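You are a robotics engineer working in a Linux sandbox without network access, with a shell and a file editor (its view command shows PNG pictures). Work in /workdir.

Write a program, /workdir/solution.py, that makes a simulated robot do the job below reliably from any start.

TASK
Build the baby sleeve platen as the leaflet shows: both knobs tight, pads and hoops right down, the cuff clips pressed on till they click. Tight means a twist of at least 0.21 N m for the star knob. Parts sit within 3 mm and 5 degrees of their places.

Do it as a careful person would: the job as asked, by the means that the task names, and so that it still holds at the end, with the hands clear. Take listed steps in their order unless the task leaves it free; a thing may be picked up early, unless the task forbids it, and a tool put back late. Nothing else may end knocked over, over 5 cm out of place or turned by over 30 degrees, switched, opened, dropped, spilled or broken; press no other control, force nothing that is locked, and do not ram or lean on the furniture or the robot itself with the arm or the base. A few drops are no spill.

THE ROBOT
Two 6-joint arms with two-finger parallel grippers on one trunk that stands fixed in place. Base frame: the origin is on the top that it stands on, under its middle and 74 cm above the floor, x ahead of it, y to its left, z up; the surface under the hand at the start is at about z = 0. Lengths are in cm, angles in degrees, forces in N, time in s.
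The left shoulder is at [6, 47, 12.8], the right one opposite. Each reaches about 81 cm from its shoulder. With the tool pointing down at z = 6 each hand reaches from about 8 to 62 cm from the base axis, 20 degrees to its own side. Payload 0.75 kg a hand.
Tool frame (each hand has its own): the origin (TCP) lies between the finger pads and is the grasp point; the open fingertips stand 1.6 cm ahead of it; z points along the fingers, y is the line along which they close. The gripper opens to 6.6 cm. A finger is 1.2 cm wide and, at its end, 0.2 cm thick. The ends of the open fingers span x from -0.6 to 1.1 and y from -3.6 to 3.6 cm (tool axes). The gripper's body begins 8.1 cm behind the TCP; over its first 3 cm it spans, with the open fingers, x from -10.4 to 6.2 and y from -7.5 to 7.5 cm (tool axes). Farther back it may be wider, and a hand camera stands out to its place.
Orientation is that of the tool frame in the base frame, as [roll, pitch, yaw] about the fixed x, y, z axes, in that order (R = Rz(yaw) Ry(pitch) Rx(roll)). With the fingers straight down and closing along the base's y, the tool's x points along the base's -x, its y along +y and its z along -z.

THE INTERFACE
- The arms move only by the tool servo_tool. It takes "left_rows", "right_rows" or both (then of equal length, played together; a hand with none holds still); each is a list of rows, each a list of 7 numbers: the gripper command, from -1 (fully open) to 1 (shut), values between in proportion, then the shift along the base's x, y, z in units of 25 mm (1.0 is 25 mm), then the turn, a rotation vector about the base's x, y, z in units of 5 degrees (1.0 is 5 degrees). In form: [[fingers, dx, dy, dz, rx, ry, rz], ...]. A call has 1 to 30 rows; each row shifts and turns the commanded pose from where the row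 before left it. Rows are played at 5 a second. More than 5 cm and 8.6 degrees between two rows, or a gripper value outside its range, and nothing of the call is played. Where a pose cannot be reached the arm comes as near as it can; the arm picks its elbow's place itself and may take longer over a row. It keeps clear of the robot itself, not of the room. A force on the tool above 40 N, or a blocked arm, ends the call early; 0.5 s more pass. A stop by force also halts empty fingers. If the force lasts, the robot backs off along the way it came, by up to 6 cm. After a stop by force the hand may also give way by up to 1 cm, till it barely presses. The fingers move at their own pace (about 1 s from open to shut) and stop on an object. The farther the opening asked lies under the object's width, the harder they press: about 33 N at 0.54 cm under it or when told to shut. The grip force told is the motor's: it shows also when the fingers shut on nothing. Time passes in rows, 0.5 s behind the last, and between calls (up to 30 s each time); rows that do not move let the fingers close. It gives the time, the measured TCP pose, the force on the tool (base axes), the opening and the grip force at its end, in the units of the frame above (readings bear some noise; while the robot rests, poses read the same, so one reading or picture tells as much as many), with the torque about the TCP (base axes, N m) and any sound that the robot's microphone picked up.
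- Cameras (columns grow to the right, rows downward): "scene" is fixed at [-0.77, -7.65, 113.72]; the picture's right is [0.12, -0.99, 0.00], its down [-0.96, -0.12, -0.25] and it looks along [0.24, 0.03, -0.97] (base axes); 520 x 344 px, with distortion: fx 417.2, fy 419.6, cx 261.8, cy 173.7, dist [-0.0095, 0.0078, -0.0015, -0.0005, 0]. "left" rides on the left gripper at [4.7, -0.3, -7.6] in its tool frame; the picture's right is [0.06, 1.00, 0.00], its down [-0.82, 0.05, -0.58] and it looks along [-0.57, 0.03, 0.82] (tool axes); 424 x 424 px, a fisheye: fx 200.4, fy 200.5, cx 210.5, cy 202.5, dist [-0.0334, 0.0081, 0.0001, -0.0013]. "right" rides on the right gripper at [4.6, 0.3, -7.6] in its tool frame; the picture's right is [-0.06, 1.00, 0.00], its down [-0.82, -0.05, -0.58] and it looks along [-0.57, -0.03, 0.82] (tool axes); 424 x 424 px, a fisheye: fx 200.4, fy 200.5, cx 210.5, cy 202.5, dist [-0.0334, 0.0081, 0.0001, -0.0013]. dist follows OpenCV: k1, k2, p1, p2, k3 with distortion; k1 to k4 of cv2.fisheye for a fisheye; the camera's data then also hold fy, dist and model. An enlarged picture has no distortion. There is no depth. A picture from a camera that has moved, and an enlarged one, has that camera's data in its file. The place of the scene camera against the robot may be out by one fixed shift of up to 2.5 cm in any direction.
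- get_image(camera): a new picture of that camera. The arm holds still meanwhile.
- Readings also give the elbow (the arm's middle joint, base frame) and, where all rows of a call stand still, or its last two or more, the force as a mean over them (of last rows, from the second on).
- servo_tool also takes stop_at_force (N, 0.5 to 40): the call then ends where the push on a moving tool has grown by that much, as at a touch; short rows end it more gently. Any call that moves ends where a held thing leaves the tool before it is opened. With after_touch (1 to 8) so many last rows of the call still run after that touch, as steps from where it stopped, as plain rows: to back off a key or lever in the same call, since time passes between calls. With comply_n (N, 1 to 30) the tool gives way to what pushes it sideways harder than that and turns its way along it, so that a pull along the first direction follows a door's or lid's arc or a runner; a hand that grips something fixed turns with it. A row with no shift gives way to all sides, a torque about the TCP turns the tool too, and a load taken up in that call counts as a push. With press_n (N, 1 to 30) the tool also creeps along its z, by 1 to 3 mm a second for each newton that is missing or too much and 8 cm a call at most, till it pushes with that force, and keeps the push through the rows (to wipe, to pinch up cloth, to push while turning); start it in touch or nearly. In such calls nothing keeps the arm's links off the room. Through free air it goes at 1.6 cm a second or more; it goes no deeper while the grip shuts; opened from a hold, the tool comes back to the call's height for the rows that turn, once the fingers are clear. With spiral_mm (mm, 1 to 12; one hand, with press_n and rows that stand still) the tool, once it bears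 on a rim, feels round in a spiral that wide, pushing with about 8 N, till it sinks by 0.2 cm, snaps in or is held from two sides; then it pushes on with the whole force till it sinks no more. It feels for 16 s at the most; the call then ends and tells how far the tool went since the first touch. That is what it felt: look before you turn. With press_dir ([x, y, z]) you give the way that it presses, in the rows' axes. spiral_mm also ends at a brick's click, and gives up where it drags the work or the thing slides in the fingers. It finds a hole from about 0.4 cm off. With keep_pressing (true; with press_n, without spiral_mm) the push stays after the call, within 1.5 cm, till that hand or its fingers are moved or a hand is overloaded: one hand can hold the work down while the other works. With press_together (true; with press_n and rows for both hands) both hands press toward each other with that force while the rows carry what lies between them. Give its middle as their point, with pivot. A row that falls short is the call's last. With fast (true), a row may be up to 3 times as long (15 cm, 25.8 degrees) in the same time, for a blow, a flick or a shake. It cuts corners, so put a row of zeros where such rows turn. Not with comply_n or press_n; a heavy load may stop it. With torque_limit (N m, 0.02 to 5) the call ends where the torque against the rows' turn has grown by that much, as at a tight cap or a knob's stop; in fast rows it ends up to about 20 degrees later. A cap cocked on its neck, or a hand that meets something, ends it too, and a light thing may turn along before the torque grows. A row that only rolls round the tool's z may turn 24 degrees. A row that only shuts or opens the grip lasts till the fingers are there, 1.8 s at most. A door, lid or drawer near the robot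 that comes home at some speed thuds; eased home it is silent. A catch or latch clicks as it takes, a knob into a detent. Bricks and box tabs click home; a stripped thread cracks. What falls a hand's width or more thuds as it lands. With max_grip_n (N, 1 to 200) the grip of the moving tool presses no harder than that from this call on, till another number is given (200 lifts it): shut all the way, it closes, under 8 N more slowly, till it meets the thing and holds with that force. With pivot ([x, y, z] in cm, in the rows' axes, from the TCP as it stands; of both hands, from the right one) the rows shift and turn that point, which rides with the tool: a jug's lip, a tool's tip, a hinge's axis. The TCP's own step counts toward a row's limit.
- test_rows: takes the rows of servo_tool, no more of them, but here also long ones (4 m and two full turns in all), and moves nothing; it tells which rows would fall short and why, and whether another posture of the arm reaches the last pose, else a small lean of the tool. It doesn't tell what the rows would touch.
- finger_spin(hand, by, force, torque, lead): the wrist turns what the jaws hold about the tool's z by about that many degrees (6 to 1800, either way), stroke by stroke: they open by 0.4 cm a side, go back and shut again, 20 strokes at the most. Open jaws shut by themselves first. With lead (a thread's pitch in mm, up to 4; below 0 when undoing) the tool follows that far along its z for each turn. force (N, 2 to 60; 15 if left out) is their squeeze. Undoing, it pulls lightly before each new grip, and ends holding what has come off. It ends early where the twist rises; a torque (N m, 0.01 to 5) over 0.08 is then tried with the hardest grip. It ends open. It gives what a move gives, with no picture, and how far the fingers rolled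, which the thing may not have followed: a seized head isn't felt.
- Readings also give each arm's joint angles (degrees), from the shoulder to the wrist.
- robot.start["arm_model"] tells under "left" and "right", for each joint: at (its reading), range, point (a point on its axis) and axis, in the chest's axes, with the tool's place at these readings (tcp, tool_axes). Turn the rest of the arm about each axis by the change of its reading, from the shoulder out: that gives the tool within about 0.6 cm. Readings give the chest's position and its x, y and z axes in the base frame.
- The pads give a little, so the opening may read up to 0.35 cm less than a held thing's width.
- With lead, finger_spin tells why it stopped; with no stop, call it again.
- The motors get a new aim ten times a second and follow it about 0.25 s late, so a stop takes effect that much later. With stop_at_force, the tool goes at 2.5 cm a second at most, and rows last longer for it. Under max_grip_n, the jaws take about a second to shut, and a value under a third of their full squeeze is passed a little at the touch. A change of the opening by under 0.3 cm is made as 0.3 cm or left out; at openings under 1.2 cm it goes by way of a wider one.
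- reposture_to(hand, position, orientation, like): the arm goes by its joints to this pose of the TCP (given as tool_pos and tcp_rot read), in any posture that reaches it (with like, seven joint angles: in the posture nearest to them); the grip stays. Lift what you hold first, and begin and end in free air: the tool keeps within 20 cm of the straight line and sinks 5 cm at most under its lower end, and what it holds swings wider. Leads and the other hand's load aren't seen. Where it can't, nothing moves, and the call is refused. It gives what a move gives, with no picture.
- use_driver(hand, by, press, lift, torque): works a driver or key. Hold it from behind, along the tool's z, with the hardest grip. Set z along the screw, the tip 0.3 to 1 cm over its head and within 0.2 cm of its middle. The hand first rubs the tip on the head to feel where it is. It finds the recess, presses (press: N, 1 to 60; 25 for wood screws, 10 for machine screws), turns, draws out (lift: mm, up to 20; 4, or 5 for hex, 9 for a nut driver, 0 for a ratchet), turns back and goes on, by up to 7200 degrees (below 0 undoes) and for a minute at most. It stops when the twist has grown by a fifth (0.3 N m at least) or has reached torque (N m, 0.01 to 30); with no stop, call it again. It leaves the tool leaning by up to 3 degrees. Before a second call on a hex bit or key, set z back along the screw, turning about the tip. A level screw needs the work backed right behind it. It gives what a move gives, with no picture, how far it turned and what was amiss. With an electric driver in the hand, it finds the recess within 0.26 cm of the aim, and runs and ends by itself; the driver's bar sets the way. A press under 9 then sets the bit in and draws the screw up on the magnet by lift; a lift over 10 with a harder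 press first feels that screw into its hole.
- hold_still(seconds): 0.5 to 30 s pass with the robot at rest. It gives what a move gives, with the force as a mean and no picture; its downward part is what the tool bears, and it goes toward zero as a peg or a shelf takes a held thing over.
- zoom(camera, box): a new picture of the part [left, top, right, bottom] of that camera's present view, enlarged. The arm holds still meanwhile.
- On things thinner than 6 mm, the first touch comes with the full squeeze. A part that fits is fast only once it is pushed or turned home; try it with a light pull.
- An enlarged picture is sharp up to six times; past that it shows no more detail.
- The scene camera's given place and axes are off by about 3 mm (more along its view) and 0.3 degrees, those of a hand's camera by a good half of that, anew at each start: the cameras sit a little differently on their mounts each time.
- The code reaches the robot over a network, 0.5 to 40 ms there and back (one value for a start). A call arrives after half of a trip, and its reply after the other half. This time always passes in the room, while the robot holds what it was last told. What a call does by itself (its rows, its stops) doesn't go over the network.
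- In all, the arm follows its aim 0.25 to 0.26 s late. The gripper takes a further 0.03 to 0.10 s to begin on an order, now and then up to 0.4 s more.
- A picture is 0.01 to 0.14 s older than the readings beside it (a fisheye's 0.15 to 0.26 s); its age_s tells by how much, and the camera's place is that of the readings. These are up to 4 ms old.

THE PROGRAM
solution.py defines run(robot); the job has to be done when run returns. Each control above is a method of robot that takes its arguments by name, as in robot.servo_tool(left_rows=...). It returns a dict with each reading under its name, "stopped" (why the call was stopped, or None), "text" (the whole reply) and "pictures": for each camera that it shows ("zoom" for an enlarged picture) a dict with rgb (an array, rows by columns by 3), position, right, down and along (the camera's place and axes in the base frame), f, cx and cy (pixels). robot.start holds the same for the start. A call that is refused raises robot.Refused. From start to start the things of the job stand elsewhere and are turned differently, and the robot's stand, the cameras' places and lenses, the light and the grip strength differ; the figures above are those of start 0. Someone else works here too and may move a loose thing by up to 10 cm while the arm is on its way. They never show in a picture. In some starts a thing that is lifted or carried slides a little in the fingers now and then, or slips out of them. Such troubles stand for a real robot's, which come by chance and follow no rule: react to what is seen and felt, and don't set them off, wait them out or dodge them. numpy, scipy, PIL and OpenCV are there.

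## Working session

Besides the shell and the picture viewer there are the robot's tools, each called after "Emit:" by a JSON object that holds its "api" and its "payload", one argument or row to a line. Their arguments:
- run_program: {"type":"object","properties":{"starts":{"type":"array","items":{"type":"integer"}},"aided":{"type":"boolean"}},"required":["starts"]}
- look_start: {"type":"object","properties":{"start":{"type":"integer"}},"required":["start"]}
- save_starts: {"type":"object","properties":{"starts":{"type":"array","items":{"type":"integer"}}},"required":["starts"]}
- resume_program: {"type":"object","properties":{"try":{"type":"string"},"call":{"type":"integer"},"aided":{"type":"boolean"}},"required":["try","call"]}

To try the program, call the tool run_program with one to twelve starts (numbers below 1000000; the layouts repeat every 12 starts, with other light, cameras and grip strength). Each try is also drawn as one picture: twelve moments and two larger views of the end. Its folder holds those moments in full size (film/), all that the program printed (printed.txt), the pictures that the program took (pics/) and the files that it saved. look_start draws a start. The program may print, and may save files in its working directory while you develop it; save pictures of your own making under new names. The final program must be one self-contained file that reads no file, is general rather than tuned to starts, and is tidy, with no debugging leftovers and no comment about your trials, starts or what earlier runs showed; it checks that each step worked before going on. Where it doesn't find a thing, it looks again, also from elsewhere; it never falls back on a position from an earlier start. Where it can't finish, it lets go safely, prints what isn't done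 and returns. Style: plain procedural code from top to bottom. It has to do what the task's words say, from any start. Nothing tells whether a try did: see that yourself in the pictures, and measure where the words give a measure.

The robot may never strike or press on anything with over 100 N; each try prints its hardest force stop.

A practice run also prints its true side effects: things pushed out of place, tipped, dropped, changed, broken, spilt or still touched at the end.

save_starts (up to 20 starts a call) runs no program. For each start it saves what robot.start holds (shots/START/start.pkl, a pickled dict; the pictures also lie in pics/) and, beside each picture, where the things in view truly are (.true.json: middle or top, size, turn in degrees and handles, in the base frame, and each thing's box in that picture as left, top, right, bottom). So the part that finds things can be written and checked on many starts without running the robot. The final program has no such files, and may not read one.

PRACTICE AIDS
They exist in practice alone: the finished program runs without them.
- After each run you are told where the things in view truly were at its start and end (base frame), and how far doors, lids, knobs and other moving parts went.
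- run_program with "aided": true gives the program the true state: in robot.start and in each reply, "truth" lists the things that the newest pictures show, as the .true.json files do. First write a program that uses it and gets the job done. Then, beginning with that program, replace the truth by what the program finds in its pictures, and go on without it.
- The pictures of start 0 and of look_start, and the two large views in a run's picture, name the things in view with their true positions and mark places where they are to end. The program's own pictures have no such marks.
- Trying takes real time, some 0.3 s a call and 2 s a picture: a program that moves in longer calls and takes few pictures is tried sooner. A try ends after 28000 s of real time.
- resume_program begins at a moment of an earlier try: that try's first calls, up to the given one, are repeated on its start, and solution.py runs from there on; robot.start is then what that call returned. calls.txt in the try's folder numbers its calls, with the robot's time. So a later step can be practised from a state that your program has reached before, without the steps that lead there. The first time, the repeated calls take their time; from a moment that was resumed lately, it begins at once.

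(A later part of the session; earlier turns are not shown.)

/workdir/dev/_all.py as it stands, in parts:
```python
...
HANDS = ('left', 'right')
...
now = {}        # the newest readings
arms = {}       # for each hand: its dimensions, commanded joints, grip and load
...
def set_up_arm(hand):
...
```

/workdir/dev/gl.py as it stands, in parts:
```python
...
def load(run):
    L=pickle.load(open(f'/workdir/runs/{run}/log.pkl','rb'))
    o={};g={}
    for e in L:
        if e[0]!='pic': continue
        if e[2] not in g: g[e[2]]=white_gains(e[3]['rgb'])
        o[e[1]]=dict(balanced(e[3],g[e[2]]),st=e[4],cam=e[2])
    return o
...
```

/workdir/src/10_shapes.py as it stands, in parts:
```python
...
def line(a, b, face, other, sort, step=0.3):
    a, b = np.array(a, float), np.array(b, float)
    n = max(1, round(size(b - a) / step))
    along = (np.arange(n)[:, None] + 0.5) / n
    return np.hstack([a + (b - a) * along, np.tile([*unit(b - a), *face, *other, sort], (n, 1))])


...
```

View /workdir/m2.png

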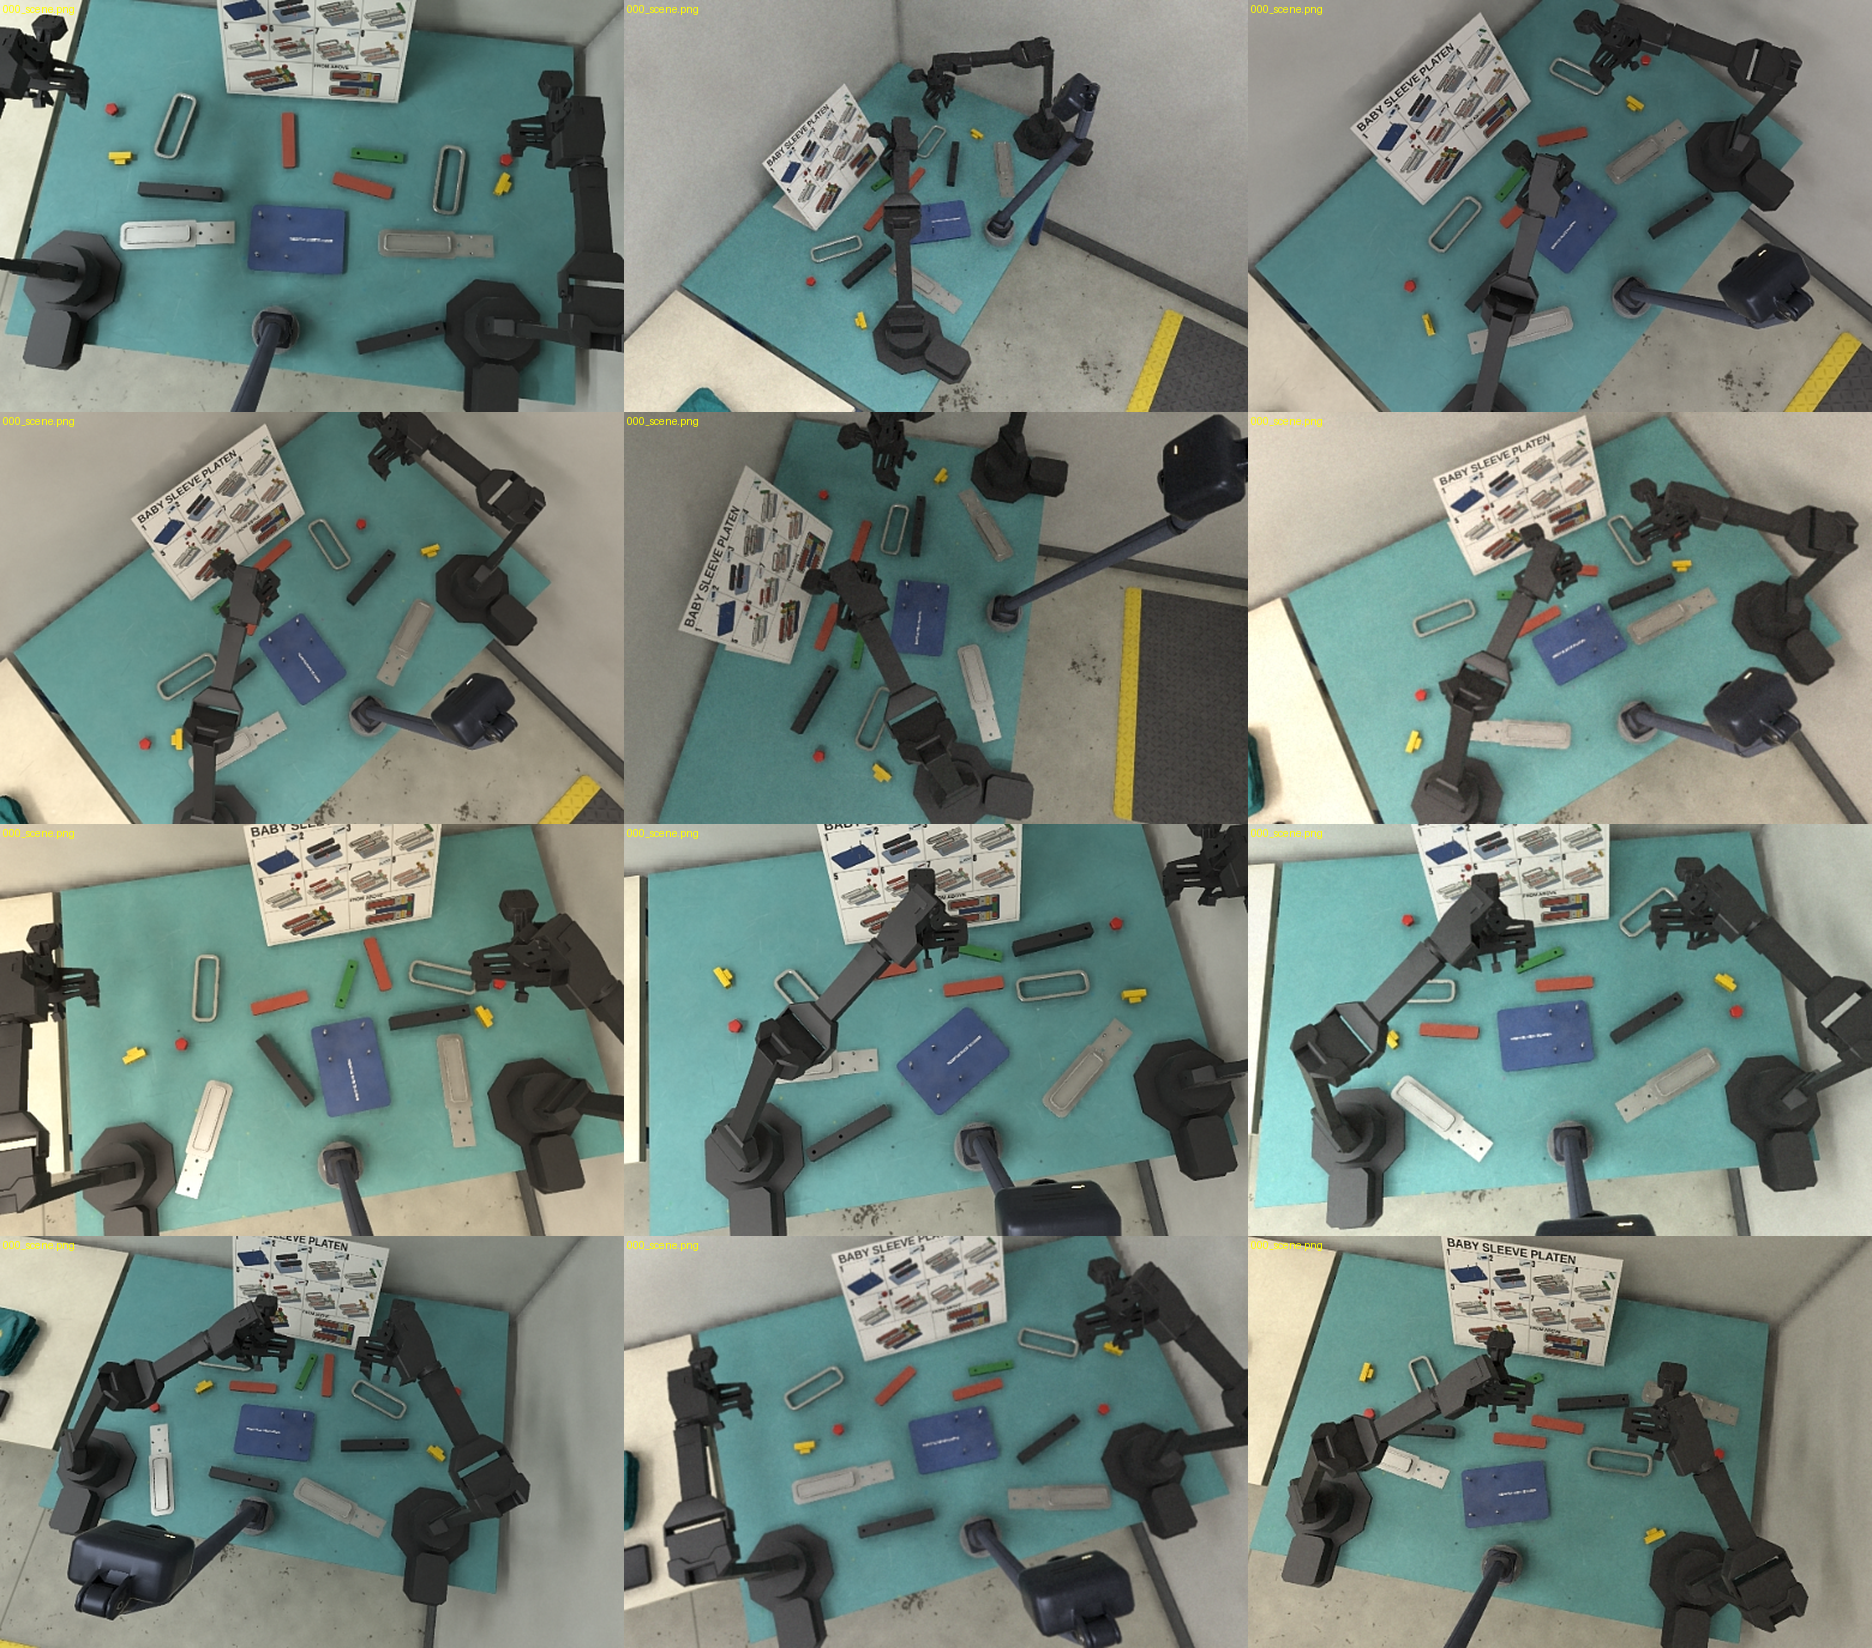

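View /workdir/m_det.png

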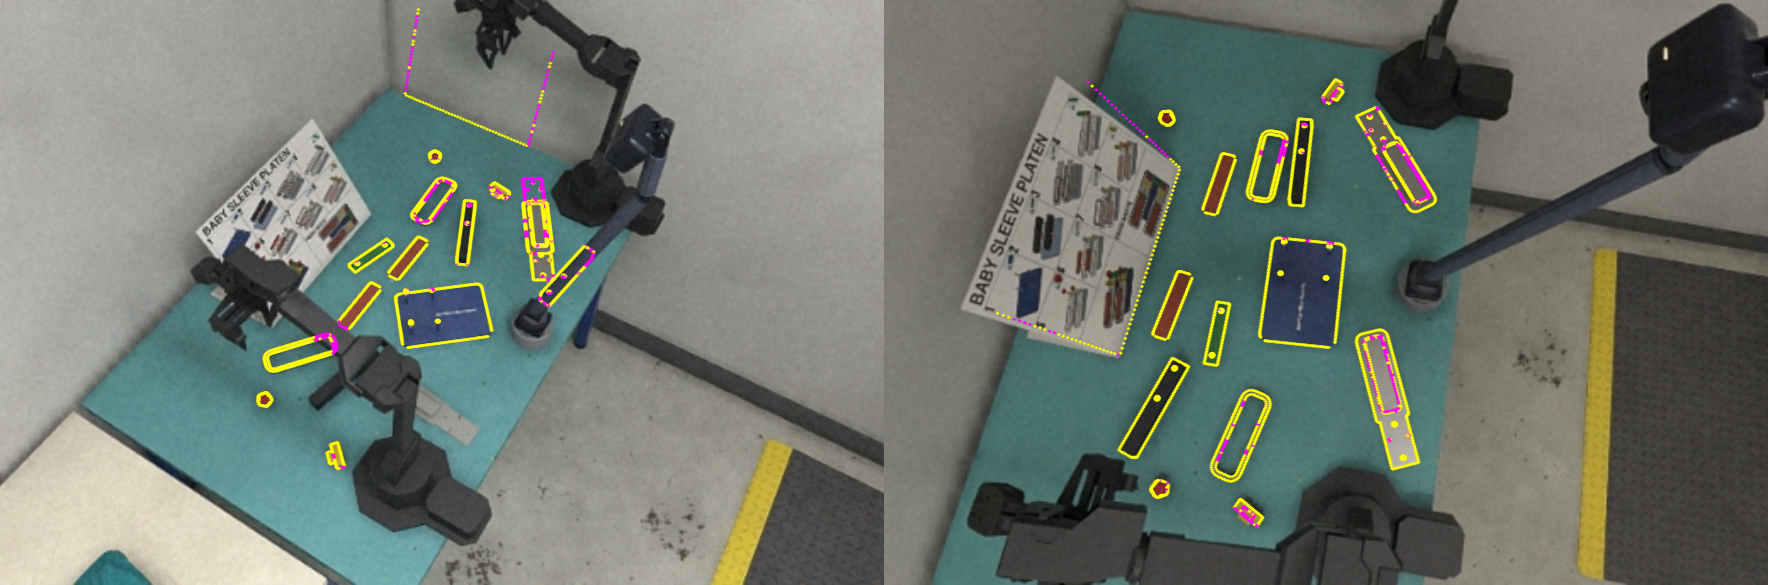

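```bash
cd /workdir
python3 - <<'E'
import sys;sys.path.insert(0,'dev')
from gl import *
s=pickle.load(open('shots/5/start.pkl','rb'))
now.update(s)
print([k for k in s])
for h in HANDS:
    set_up_arm(h);print(arms[h]);print(s['arm_model'][h]['range'])
print({k:v for k,v in s['pictures']['left'].items() if k!='rgb'})
print(s['text'][:1500])
E
```

```text
['stopped', 'text', 't', 'left_tool_pos', 'left_tcp_rot', 'left_wrist_force', 'left_ft_torque', 'left_grip_width', 'left_finger_force', 'left_joint angles', 'left_elbow', 'right_tool_pos', 'right_tcp_rot', 'right_wrist_force', 'right_ft_torque', 'right_grip_width', 'right_finger_force', 'right_joint angles', 'right_elbow', 'chest position', 'chest axes', 'pictures', 'arm_model']
{'shoulder': array([ 6.  , 47.  , 12.78]), 'upper': 30.590531214740288, 'fore': 29.99855996543834, 'tool': 19.966173894865282, 'side': np.float64(1.0), 'limits': array([[ -75.6,   50. ],
       [-100. ,   66. ],
       [  25. ,  174. ],
       [ -80. ,   80. ],
       [   8. ,  122. ],
       [-171. ,  171. ]]), 'grip': -1.0, 'load': None, 'bend': np.float64(11.219939561578599), 'aim': array([-55.04,  32.67,  45.58,   0.04, 103.18, -54.62])}
[[-175.0, 175.0], [-104.0, 70.0], [0.0, 0.0], [2.0, 178.0], [-175.0, 175.0], [-105.0, 126.0], [-175.0, 175.0]]
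{'shoulder': array([  6.  , -47.  ,  12.78]), 'upper': 30.59123076961762, 'fore': 29.997201536143336, 'tool': 19.974388601406552, 'side': np.float64(-1.0), 'limits': array([[ -50. ,   75.6],
       [-100. ,   66. ],
       [  25. ,  174. ],
       [ -80. ,   80. ],
       [   8. ,  122. ],
       [-171. ,  171. ]]), 'grip': -1.0, 'load': None, 'bend': np.float64(11.226117760790784), 'aim': array([49.33,  0.31, 82.1 ,  0.02, 98.78, 49.12])}
[[-175.0, 175.0], [-104.0, 70.0], [0.0, 0.0], [2.0, 178.0], [-175.0, 175.0], [-105.0, 126.0], [-175.0, 175.0]]
{'position': array([30.17,  5.64, 28.49]), 'right': array([-0.05,  1.  ,  0.02]), 'down': array([0.82, 0.03, 0.56]), 'along': array([ 0.56,  0.05, -0.83]), 'f': 200.4, 'cx': 210.5, 'cy': 202.5, 'fy': 200.5, 'dist': array([-0.03,  0.01,  0.  , -0.  ]), 'model': 'fisheye', 'age_s': 0.217}
t: 0.0
left_tool_pos: [34.71, 5.97, 20.97]
left_tcp_rot: [178.8, -0.8, 179.6]
left_wrist_force: [0.6, 1.0, 0.2]
left_ft_torque: [-0.02, 0.0, -0.01]
left_grip_width: 6.61
left_finger_force: 0.0
left_joint angles: [55.0, 32.6, 0.0, 45.8, 0.0, 103.1, 54.6]
left_elbow: [18.09, 29.7, 34.88]
right_tool_pos: [29.09, -20.12, 26.74]
right_tcp_rot: [-179.1, -0.8, -179.8]
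right_wrist_force: [-0.6, 0.7, 0.4]
right_ft_torque: [-0.03, 0.0, -0.01]
right_grip_width: 6.61
right_finger_force: 0.1
right_joint angles: [49.3, 0.3, 0.0, 82.1, 0.0, 98.8, 49.0]
right_elbow: [10.01, -42.4, 42.8]
chest position: [0.0, 0.0, 12.78]
chest axes: [[1.0, -0.0004, 0.0], [0.0004, 1.0, 0.0], [0.0, 0.0, 1.0]]
```

```bash
cd /workdir; for r in 007_start0 008_start0 009_start0 010_start9; do echo "== $r"; head -c 2200 runs/$r/printed.txt; done
```

```text
== 007_start0
left hand would fall short: row 2 (row 2: the arm would meet the robot's body; short by 0.5 cm and 0.0 degrees; no clear posture reaches the last pose from here; it does with the tool turned by [-1.0, 15.0, 0.0] degrees about the base axes)
left hand would fall short: row 2 (row 2: the arm would meet the robot's body; short by 11.9 cm and 0.0 degrees; no clear posture reaches the last pose from here)
left hand would fall short: row 1, 2 (row 1: the arm is stretched; short by 11.9 cm and 13.0 degrees; no clear posture reaches the last pose from here)
-1 6 0 ["left hand would fall short: row 2 (row 2: the arm would meet the robot's bo", "left hand would fall short: row 2 (row 2: the arm would meet the robot's bo", "left hand would fall short: row 2 (row 2: the arm would meet the robot's bo", "left hand would fall short: row 2 (row 2: the arm would meet the robot's bo"]
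-1 6 45 ["left hand would fall short: row 2 (row 2: the arm would meet the robot's bo", "left hand would fall short: row 2 (row 2: the arm would meet the robot's bo", "left hand would fall short: row 2 (row 2: the arm would meet the robot's bo", "left hand would fall short: row 2 (row 2: the arm would meet the robot's bo"]
-1 6 90 ["left hand would fall short: row 2 (row 2: the arm would meet the robot's bo", "left hand would fall short: row 2 (row 2: the arm would meet the robot's bo", "left hand would fall short: row 2 (row 2: the arm would meet the robot's bo", "left hand would fall short: row 2 (row 2: the arm would meet the robot's bo"]
-1 6 135 ["left hand would fall short: row 2 (row 2: the arm would meet the robot's bo", "left hand would fall short: row 2 (row 2: the arm would meet the robot's bo", "left hand would fall short: row 2 (row 2: the arm would meet the robot's bo", "left hand would fall short: row 2 (row 2: the arm would meet the robot's bo"]
-1 6 180 ["left hand would fall short: row 2 (row 2: the arm would meet the robot's bo", "left hand would fall short: row 2 (row 2: the arm would meet the robot's bo", "left hand would fall short: row 2 (row 2: the arm would meet the robot's bo", "left hand would fall short: row 2 (row 2: the arm would meet the robot's bo"]
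-1 12 0 ["left han== 008_start0
-1 2 0 [10.9, 12.1, 13.2, 14.4, 15.6, 16.8, 18.1]
-1 2 45 [10.9, 12.0, 13.2, 14.3, 15.6, 16.8, 17.9]
-1 2 90 [11.3, 12.2, 13.4, 14.5, 15.7, 16.9, 18.1]
-1 2 135 [11.6, 12.7, 13.8, 15.0, 16.1, 17.3, 18.5]
-1 2 180 [11.8, 12.9, 14.1, 15.2, 16.4, 17.5, 18.7]
-1 2 225 [11.9, 13.1, 14.2, 15.4, 16.4, 17.6, 18.7]
-1 2 270 [11.2, 12.3, 13.6, 14.6, 15.9, 17.1, 18.2]
-1 2 -45 [10.8, 12.0, 13.3, 14.3, 15.5, 16.8, 17.9]
-1 7 0 [10.9, 12.1, 13.2, 14.4, 15.6, 16.8, 18.1]
-1 7 45 [10.9, 12.0, 13.2, 14.3, 15.6, 16.8, 17.9]
-1 7 90 [11.3, 12.2, 13.4, 14.5, 15.7, 16.9, 18.1]
-1 7 135 [11.6, 12.7, 13.8, 14.9, 16.1, 17.3, 18.5]
-1 7 180 [11.8, 12.9, 14.1, 15.2, 16.4, 17.5, 18.7]
-1 7 225 [11.9, 13.1, 14.2, 15.4, 16.4, 17.6, 18.7]
-1 7 270 [11.2, 12.3, 13.6, 14.6, 15.9, 17.1, 18.2]
-1 7 -45 [10.8, 12.0, 13.3, 14.3, 15.5, 16.8, 17.9]
-1 12 0 [10.9, 12.1, 13.2, 14.4, 15.6, 16.8, 18.1]
-1 12 45 [10.9, 12.0, 13.2, 14.3, 15.6, 16.8, 17.9]
-1 12 90 [11.3, 12.2, 13.4, 14.6, 15.7, 16.9, 18.1]
-1 12 135 [11.6, 12.7, 13.8, 14.9, 16.1, 17.3, 18.5]
-1 12 180 [11.8, 12.9, 14.1, 15.2, 16.4, 17.5, 18.7]
-1 12 225 [11.9, 13.1, 14.2, 15.4, 16.4, 17.6, 18.7]
-1 12 270 [11.2, 12.3, 13.6, 14.6, 15.9, 17.1, 18.2]
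-1 12 -45 [10.8, 12.0, 13.3, 14.3, 15.5, 16.8, 17.9]
0.2 7 0 [11.1, 12.3, 13.5, 14.6, 15.9, 17.0, 18.2]
0.2 7 45 [11.1, 12.1, 13.4, 14.5, 15.7, 17.0, 18.1]
0.2 7 90 [11.3, 12.3, 13.4, 14.5, 15.7, 16.9, 18.1]
0.2 7 135 [11.4, 12.5, 13.8, 14.9, 16.0, 17.2, 18.4]
0.2 7 180 [11.6, 12.9, 14.0, 15.1, 16.2, 17.5, 18.6]
0.2 7 225 [11.9, 13.1, 14.2, 15.3, 16.4, 17.5, 18.7]
0.2 7 270 [11.2, 12.5, 13.6, 14.8, 16.0, 17.1, 18.3]
0.2 7 -45 [10.9, 12.2, 13.3, 14.5, 15.8, 16.9, 18.1]
== 009_start0
left 24 70 [14.2 24.4  4. ] 
left 24 76 [11.8 23.7  4. ] 
left 24 80 [10.2 23.4  4. ] hort: row 1 (row 1: the arm would meet the robot's body; short by 1.5 cm and 2.0 degrees; no clear posture reaches the last pose from here; it does with the tool turned by [-2.0, 15.0, 0.0] degrees about the base axes)
left 24 85 [ 8.1 23.1  4. ] hort: row 1 (row 1: the arm would meet the robot's body; short by 4.0 cm and 5.0 degrees; no clear posture reaches the last pose from here; it does with the tool turned by [-1.0, 15.0, 0.0] degrees about the base axes)
left 24 90 [ 6. 23.  4.] hort: row 1 (row 1: the arm would meet the robot's body; short by 6.1 cm and 9.0 degrees; no clear posture reaches the last pose from here; it does with the tool turned by [0.0, 30.0, -1.0] degrees about the base axes)
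left 24 95 [ 3.9 23.1  4. ] hort: row 1 (row 1: the arm would meet the robot's body; short by 8.2 cm and 13.0 degrees; no clear posture reaches the last pose from here; it does with the tool turned by [3.0, 30.0, -1.0] degrees about the base axes)
left 24 100 [ 1.8 23.4  4. ] hort: row 1 (row 1: the arm would meet the robot's body; short by 10.5 cm and 17.0 degrees; no clear posture reaches the last pose from here; it does with the tool turned by [-17.0, 25.0, -1.0] degrees about the base axes)
left 24 110 [-2.2 24.4  4. ] hort: row 1 (row 1: the arm would meet the robot's body; short by 14.3 cm and 26.0 degrees; no clear posture reaches the last pose from here)
left 24 120 [-6.  26.2  4. ] hort: row 1 (row 1: the arm would meet the robot's body; short by 18.1 cm and 34.0 degrees; no clear posture reaches the last pose from here)
right 24 70 [ 14.2 -24.4   4. ] 
right 24 76 [ 11.8 -23.7   4. ] 
right 24 80 [ 10.2 -23.4   4. ] short: row 1 (row 1: the arm would meet the robot's body; short by 1.7 cm and 2.0 degrees; no clear posture reaches the last pose from here; it does with the tool turned by [-9.0, 12.0, 0.0] degrees about the base axes)
right 24 85 [  8.1 -23.1   4. ] short: row 1 (row 1: the arm would meet the robot's body; short by 4.0 cm and 5.0 degrees; no clear posture reaches the last pose from here; it does with the tool turned by [1.0, 15.0, 0.0] degrees about the base== 010_start9
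left 24 90 [ 6. 23.  4.] the arm would meet the robot's body; short by 6.6 cm and 13.0 degree
left 24 90 [ 6. 23. 30.] the arm would meet the robot's body; short by 5.7 cm and 14.0 degree
left 45 82 [12.3  2.4  4. ] the arm would meet the robot's body; short by 6.5 cm and 9.0 degrees
left 24 -90 [ 6. 71. 10.] the arm would meet the robot's body; short by 12.6 cm and 31.0 degre
right 24 90 [  6. -23.   4.]  the arm would meet the robot's body; short by 6.6 cm and 13.0 degre
right 24 90 [  6. -23.  30.]  the arm would meet the robot's body; short by 5.6 cm and 13.0 degre
right 45 82 [12.3 -2.4  4. ]  the arm would meet the robot's body; short by 6.3 cm and 9.0 degree
right 24 -90 [  6. -71.  10.]  the arm would meet the robot's body; short by 12.5 cm and 31.0 degr
```

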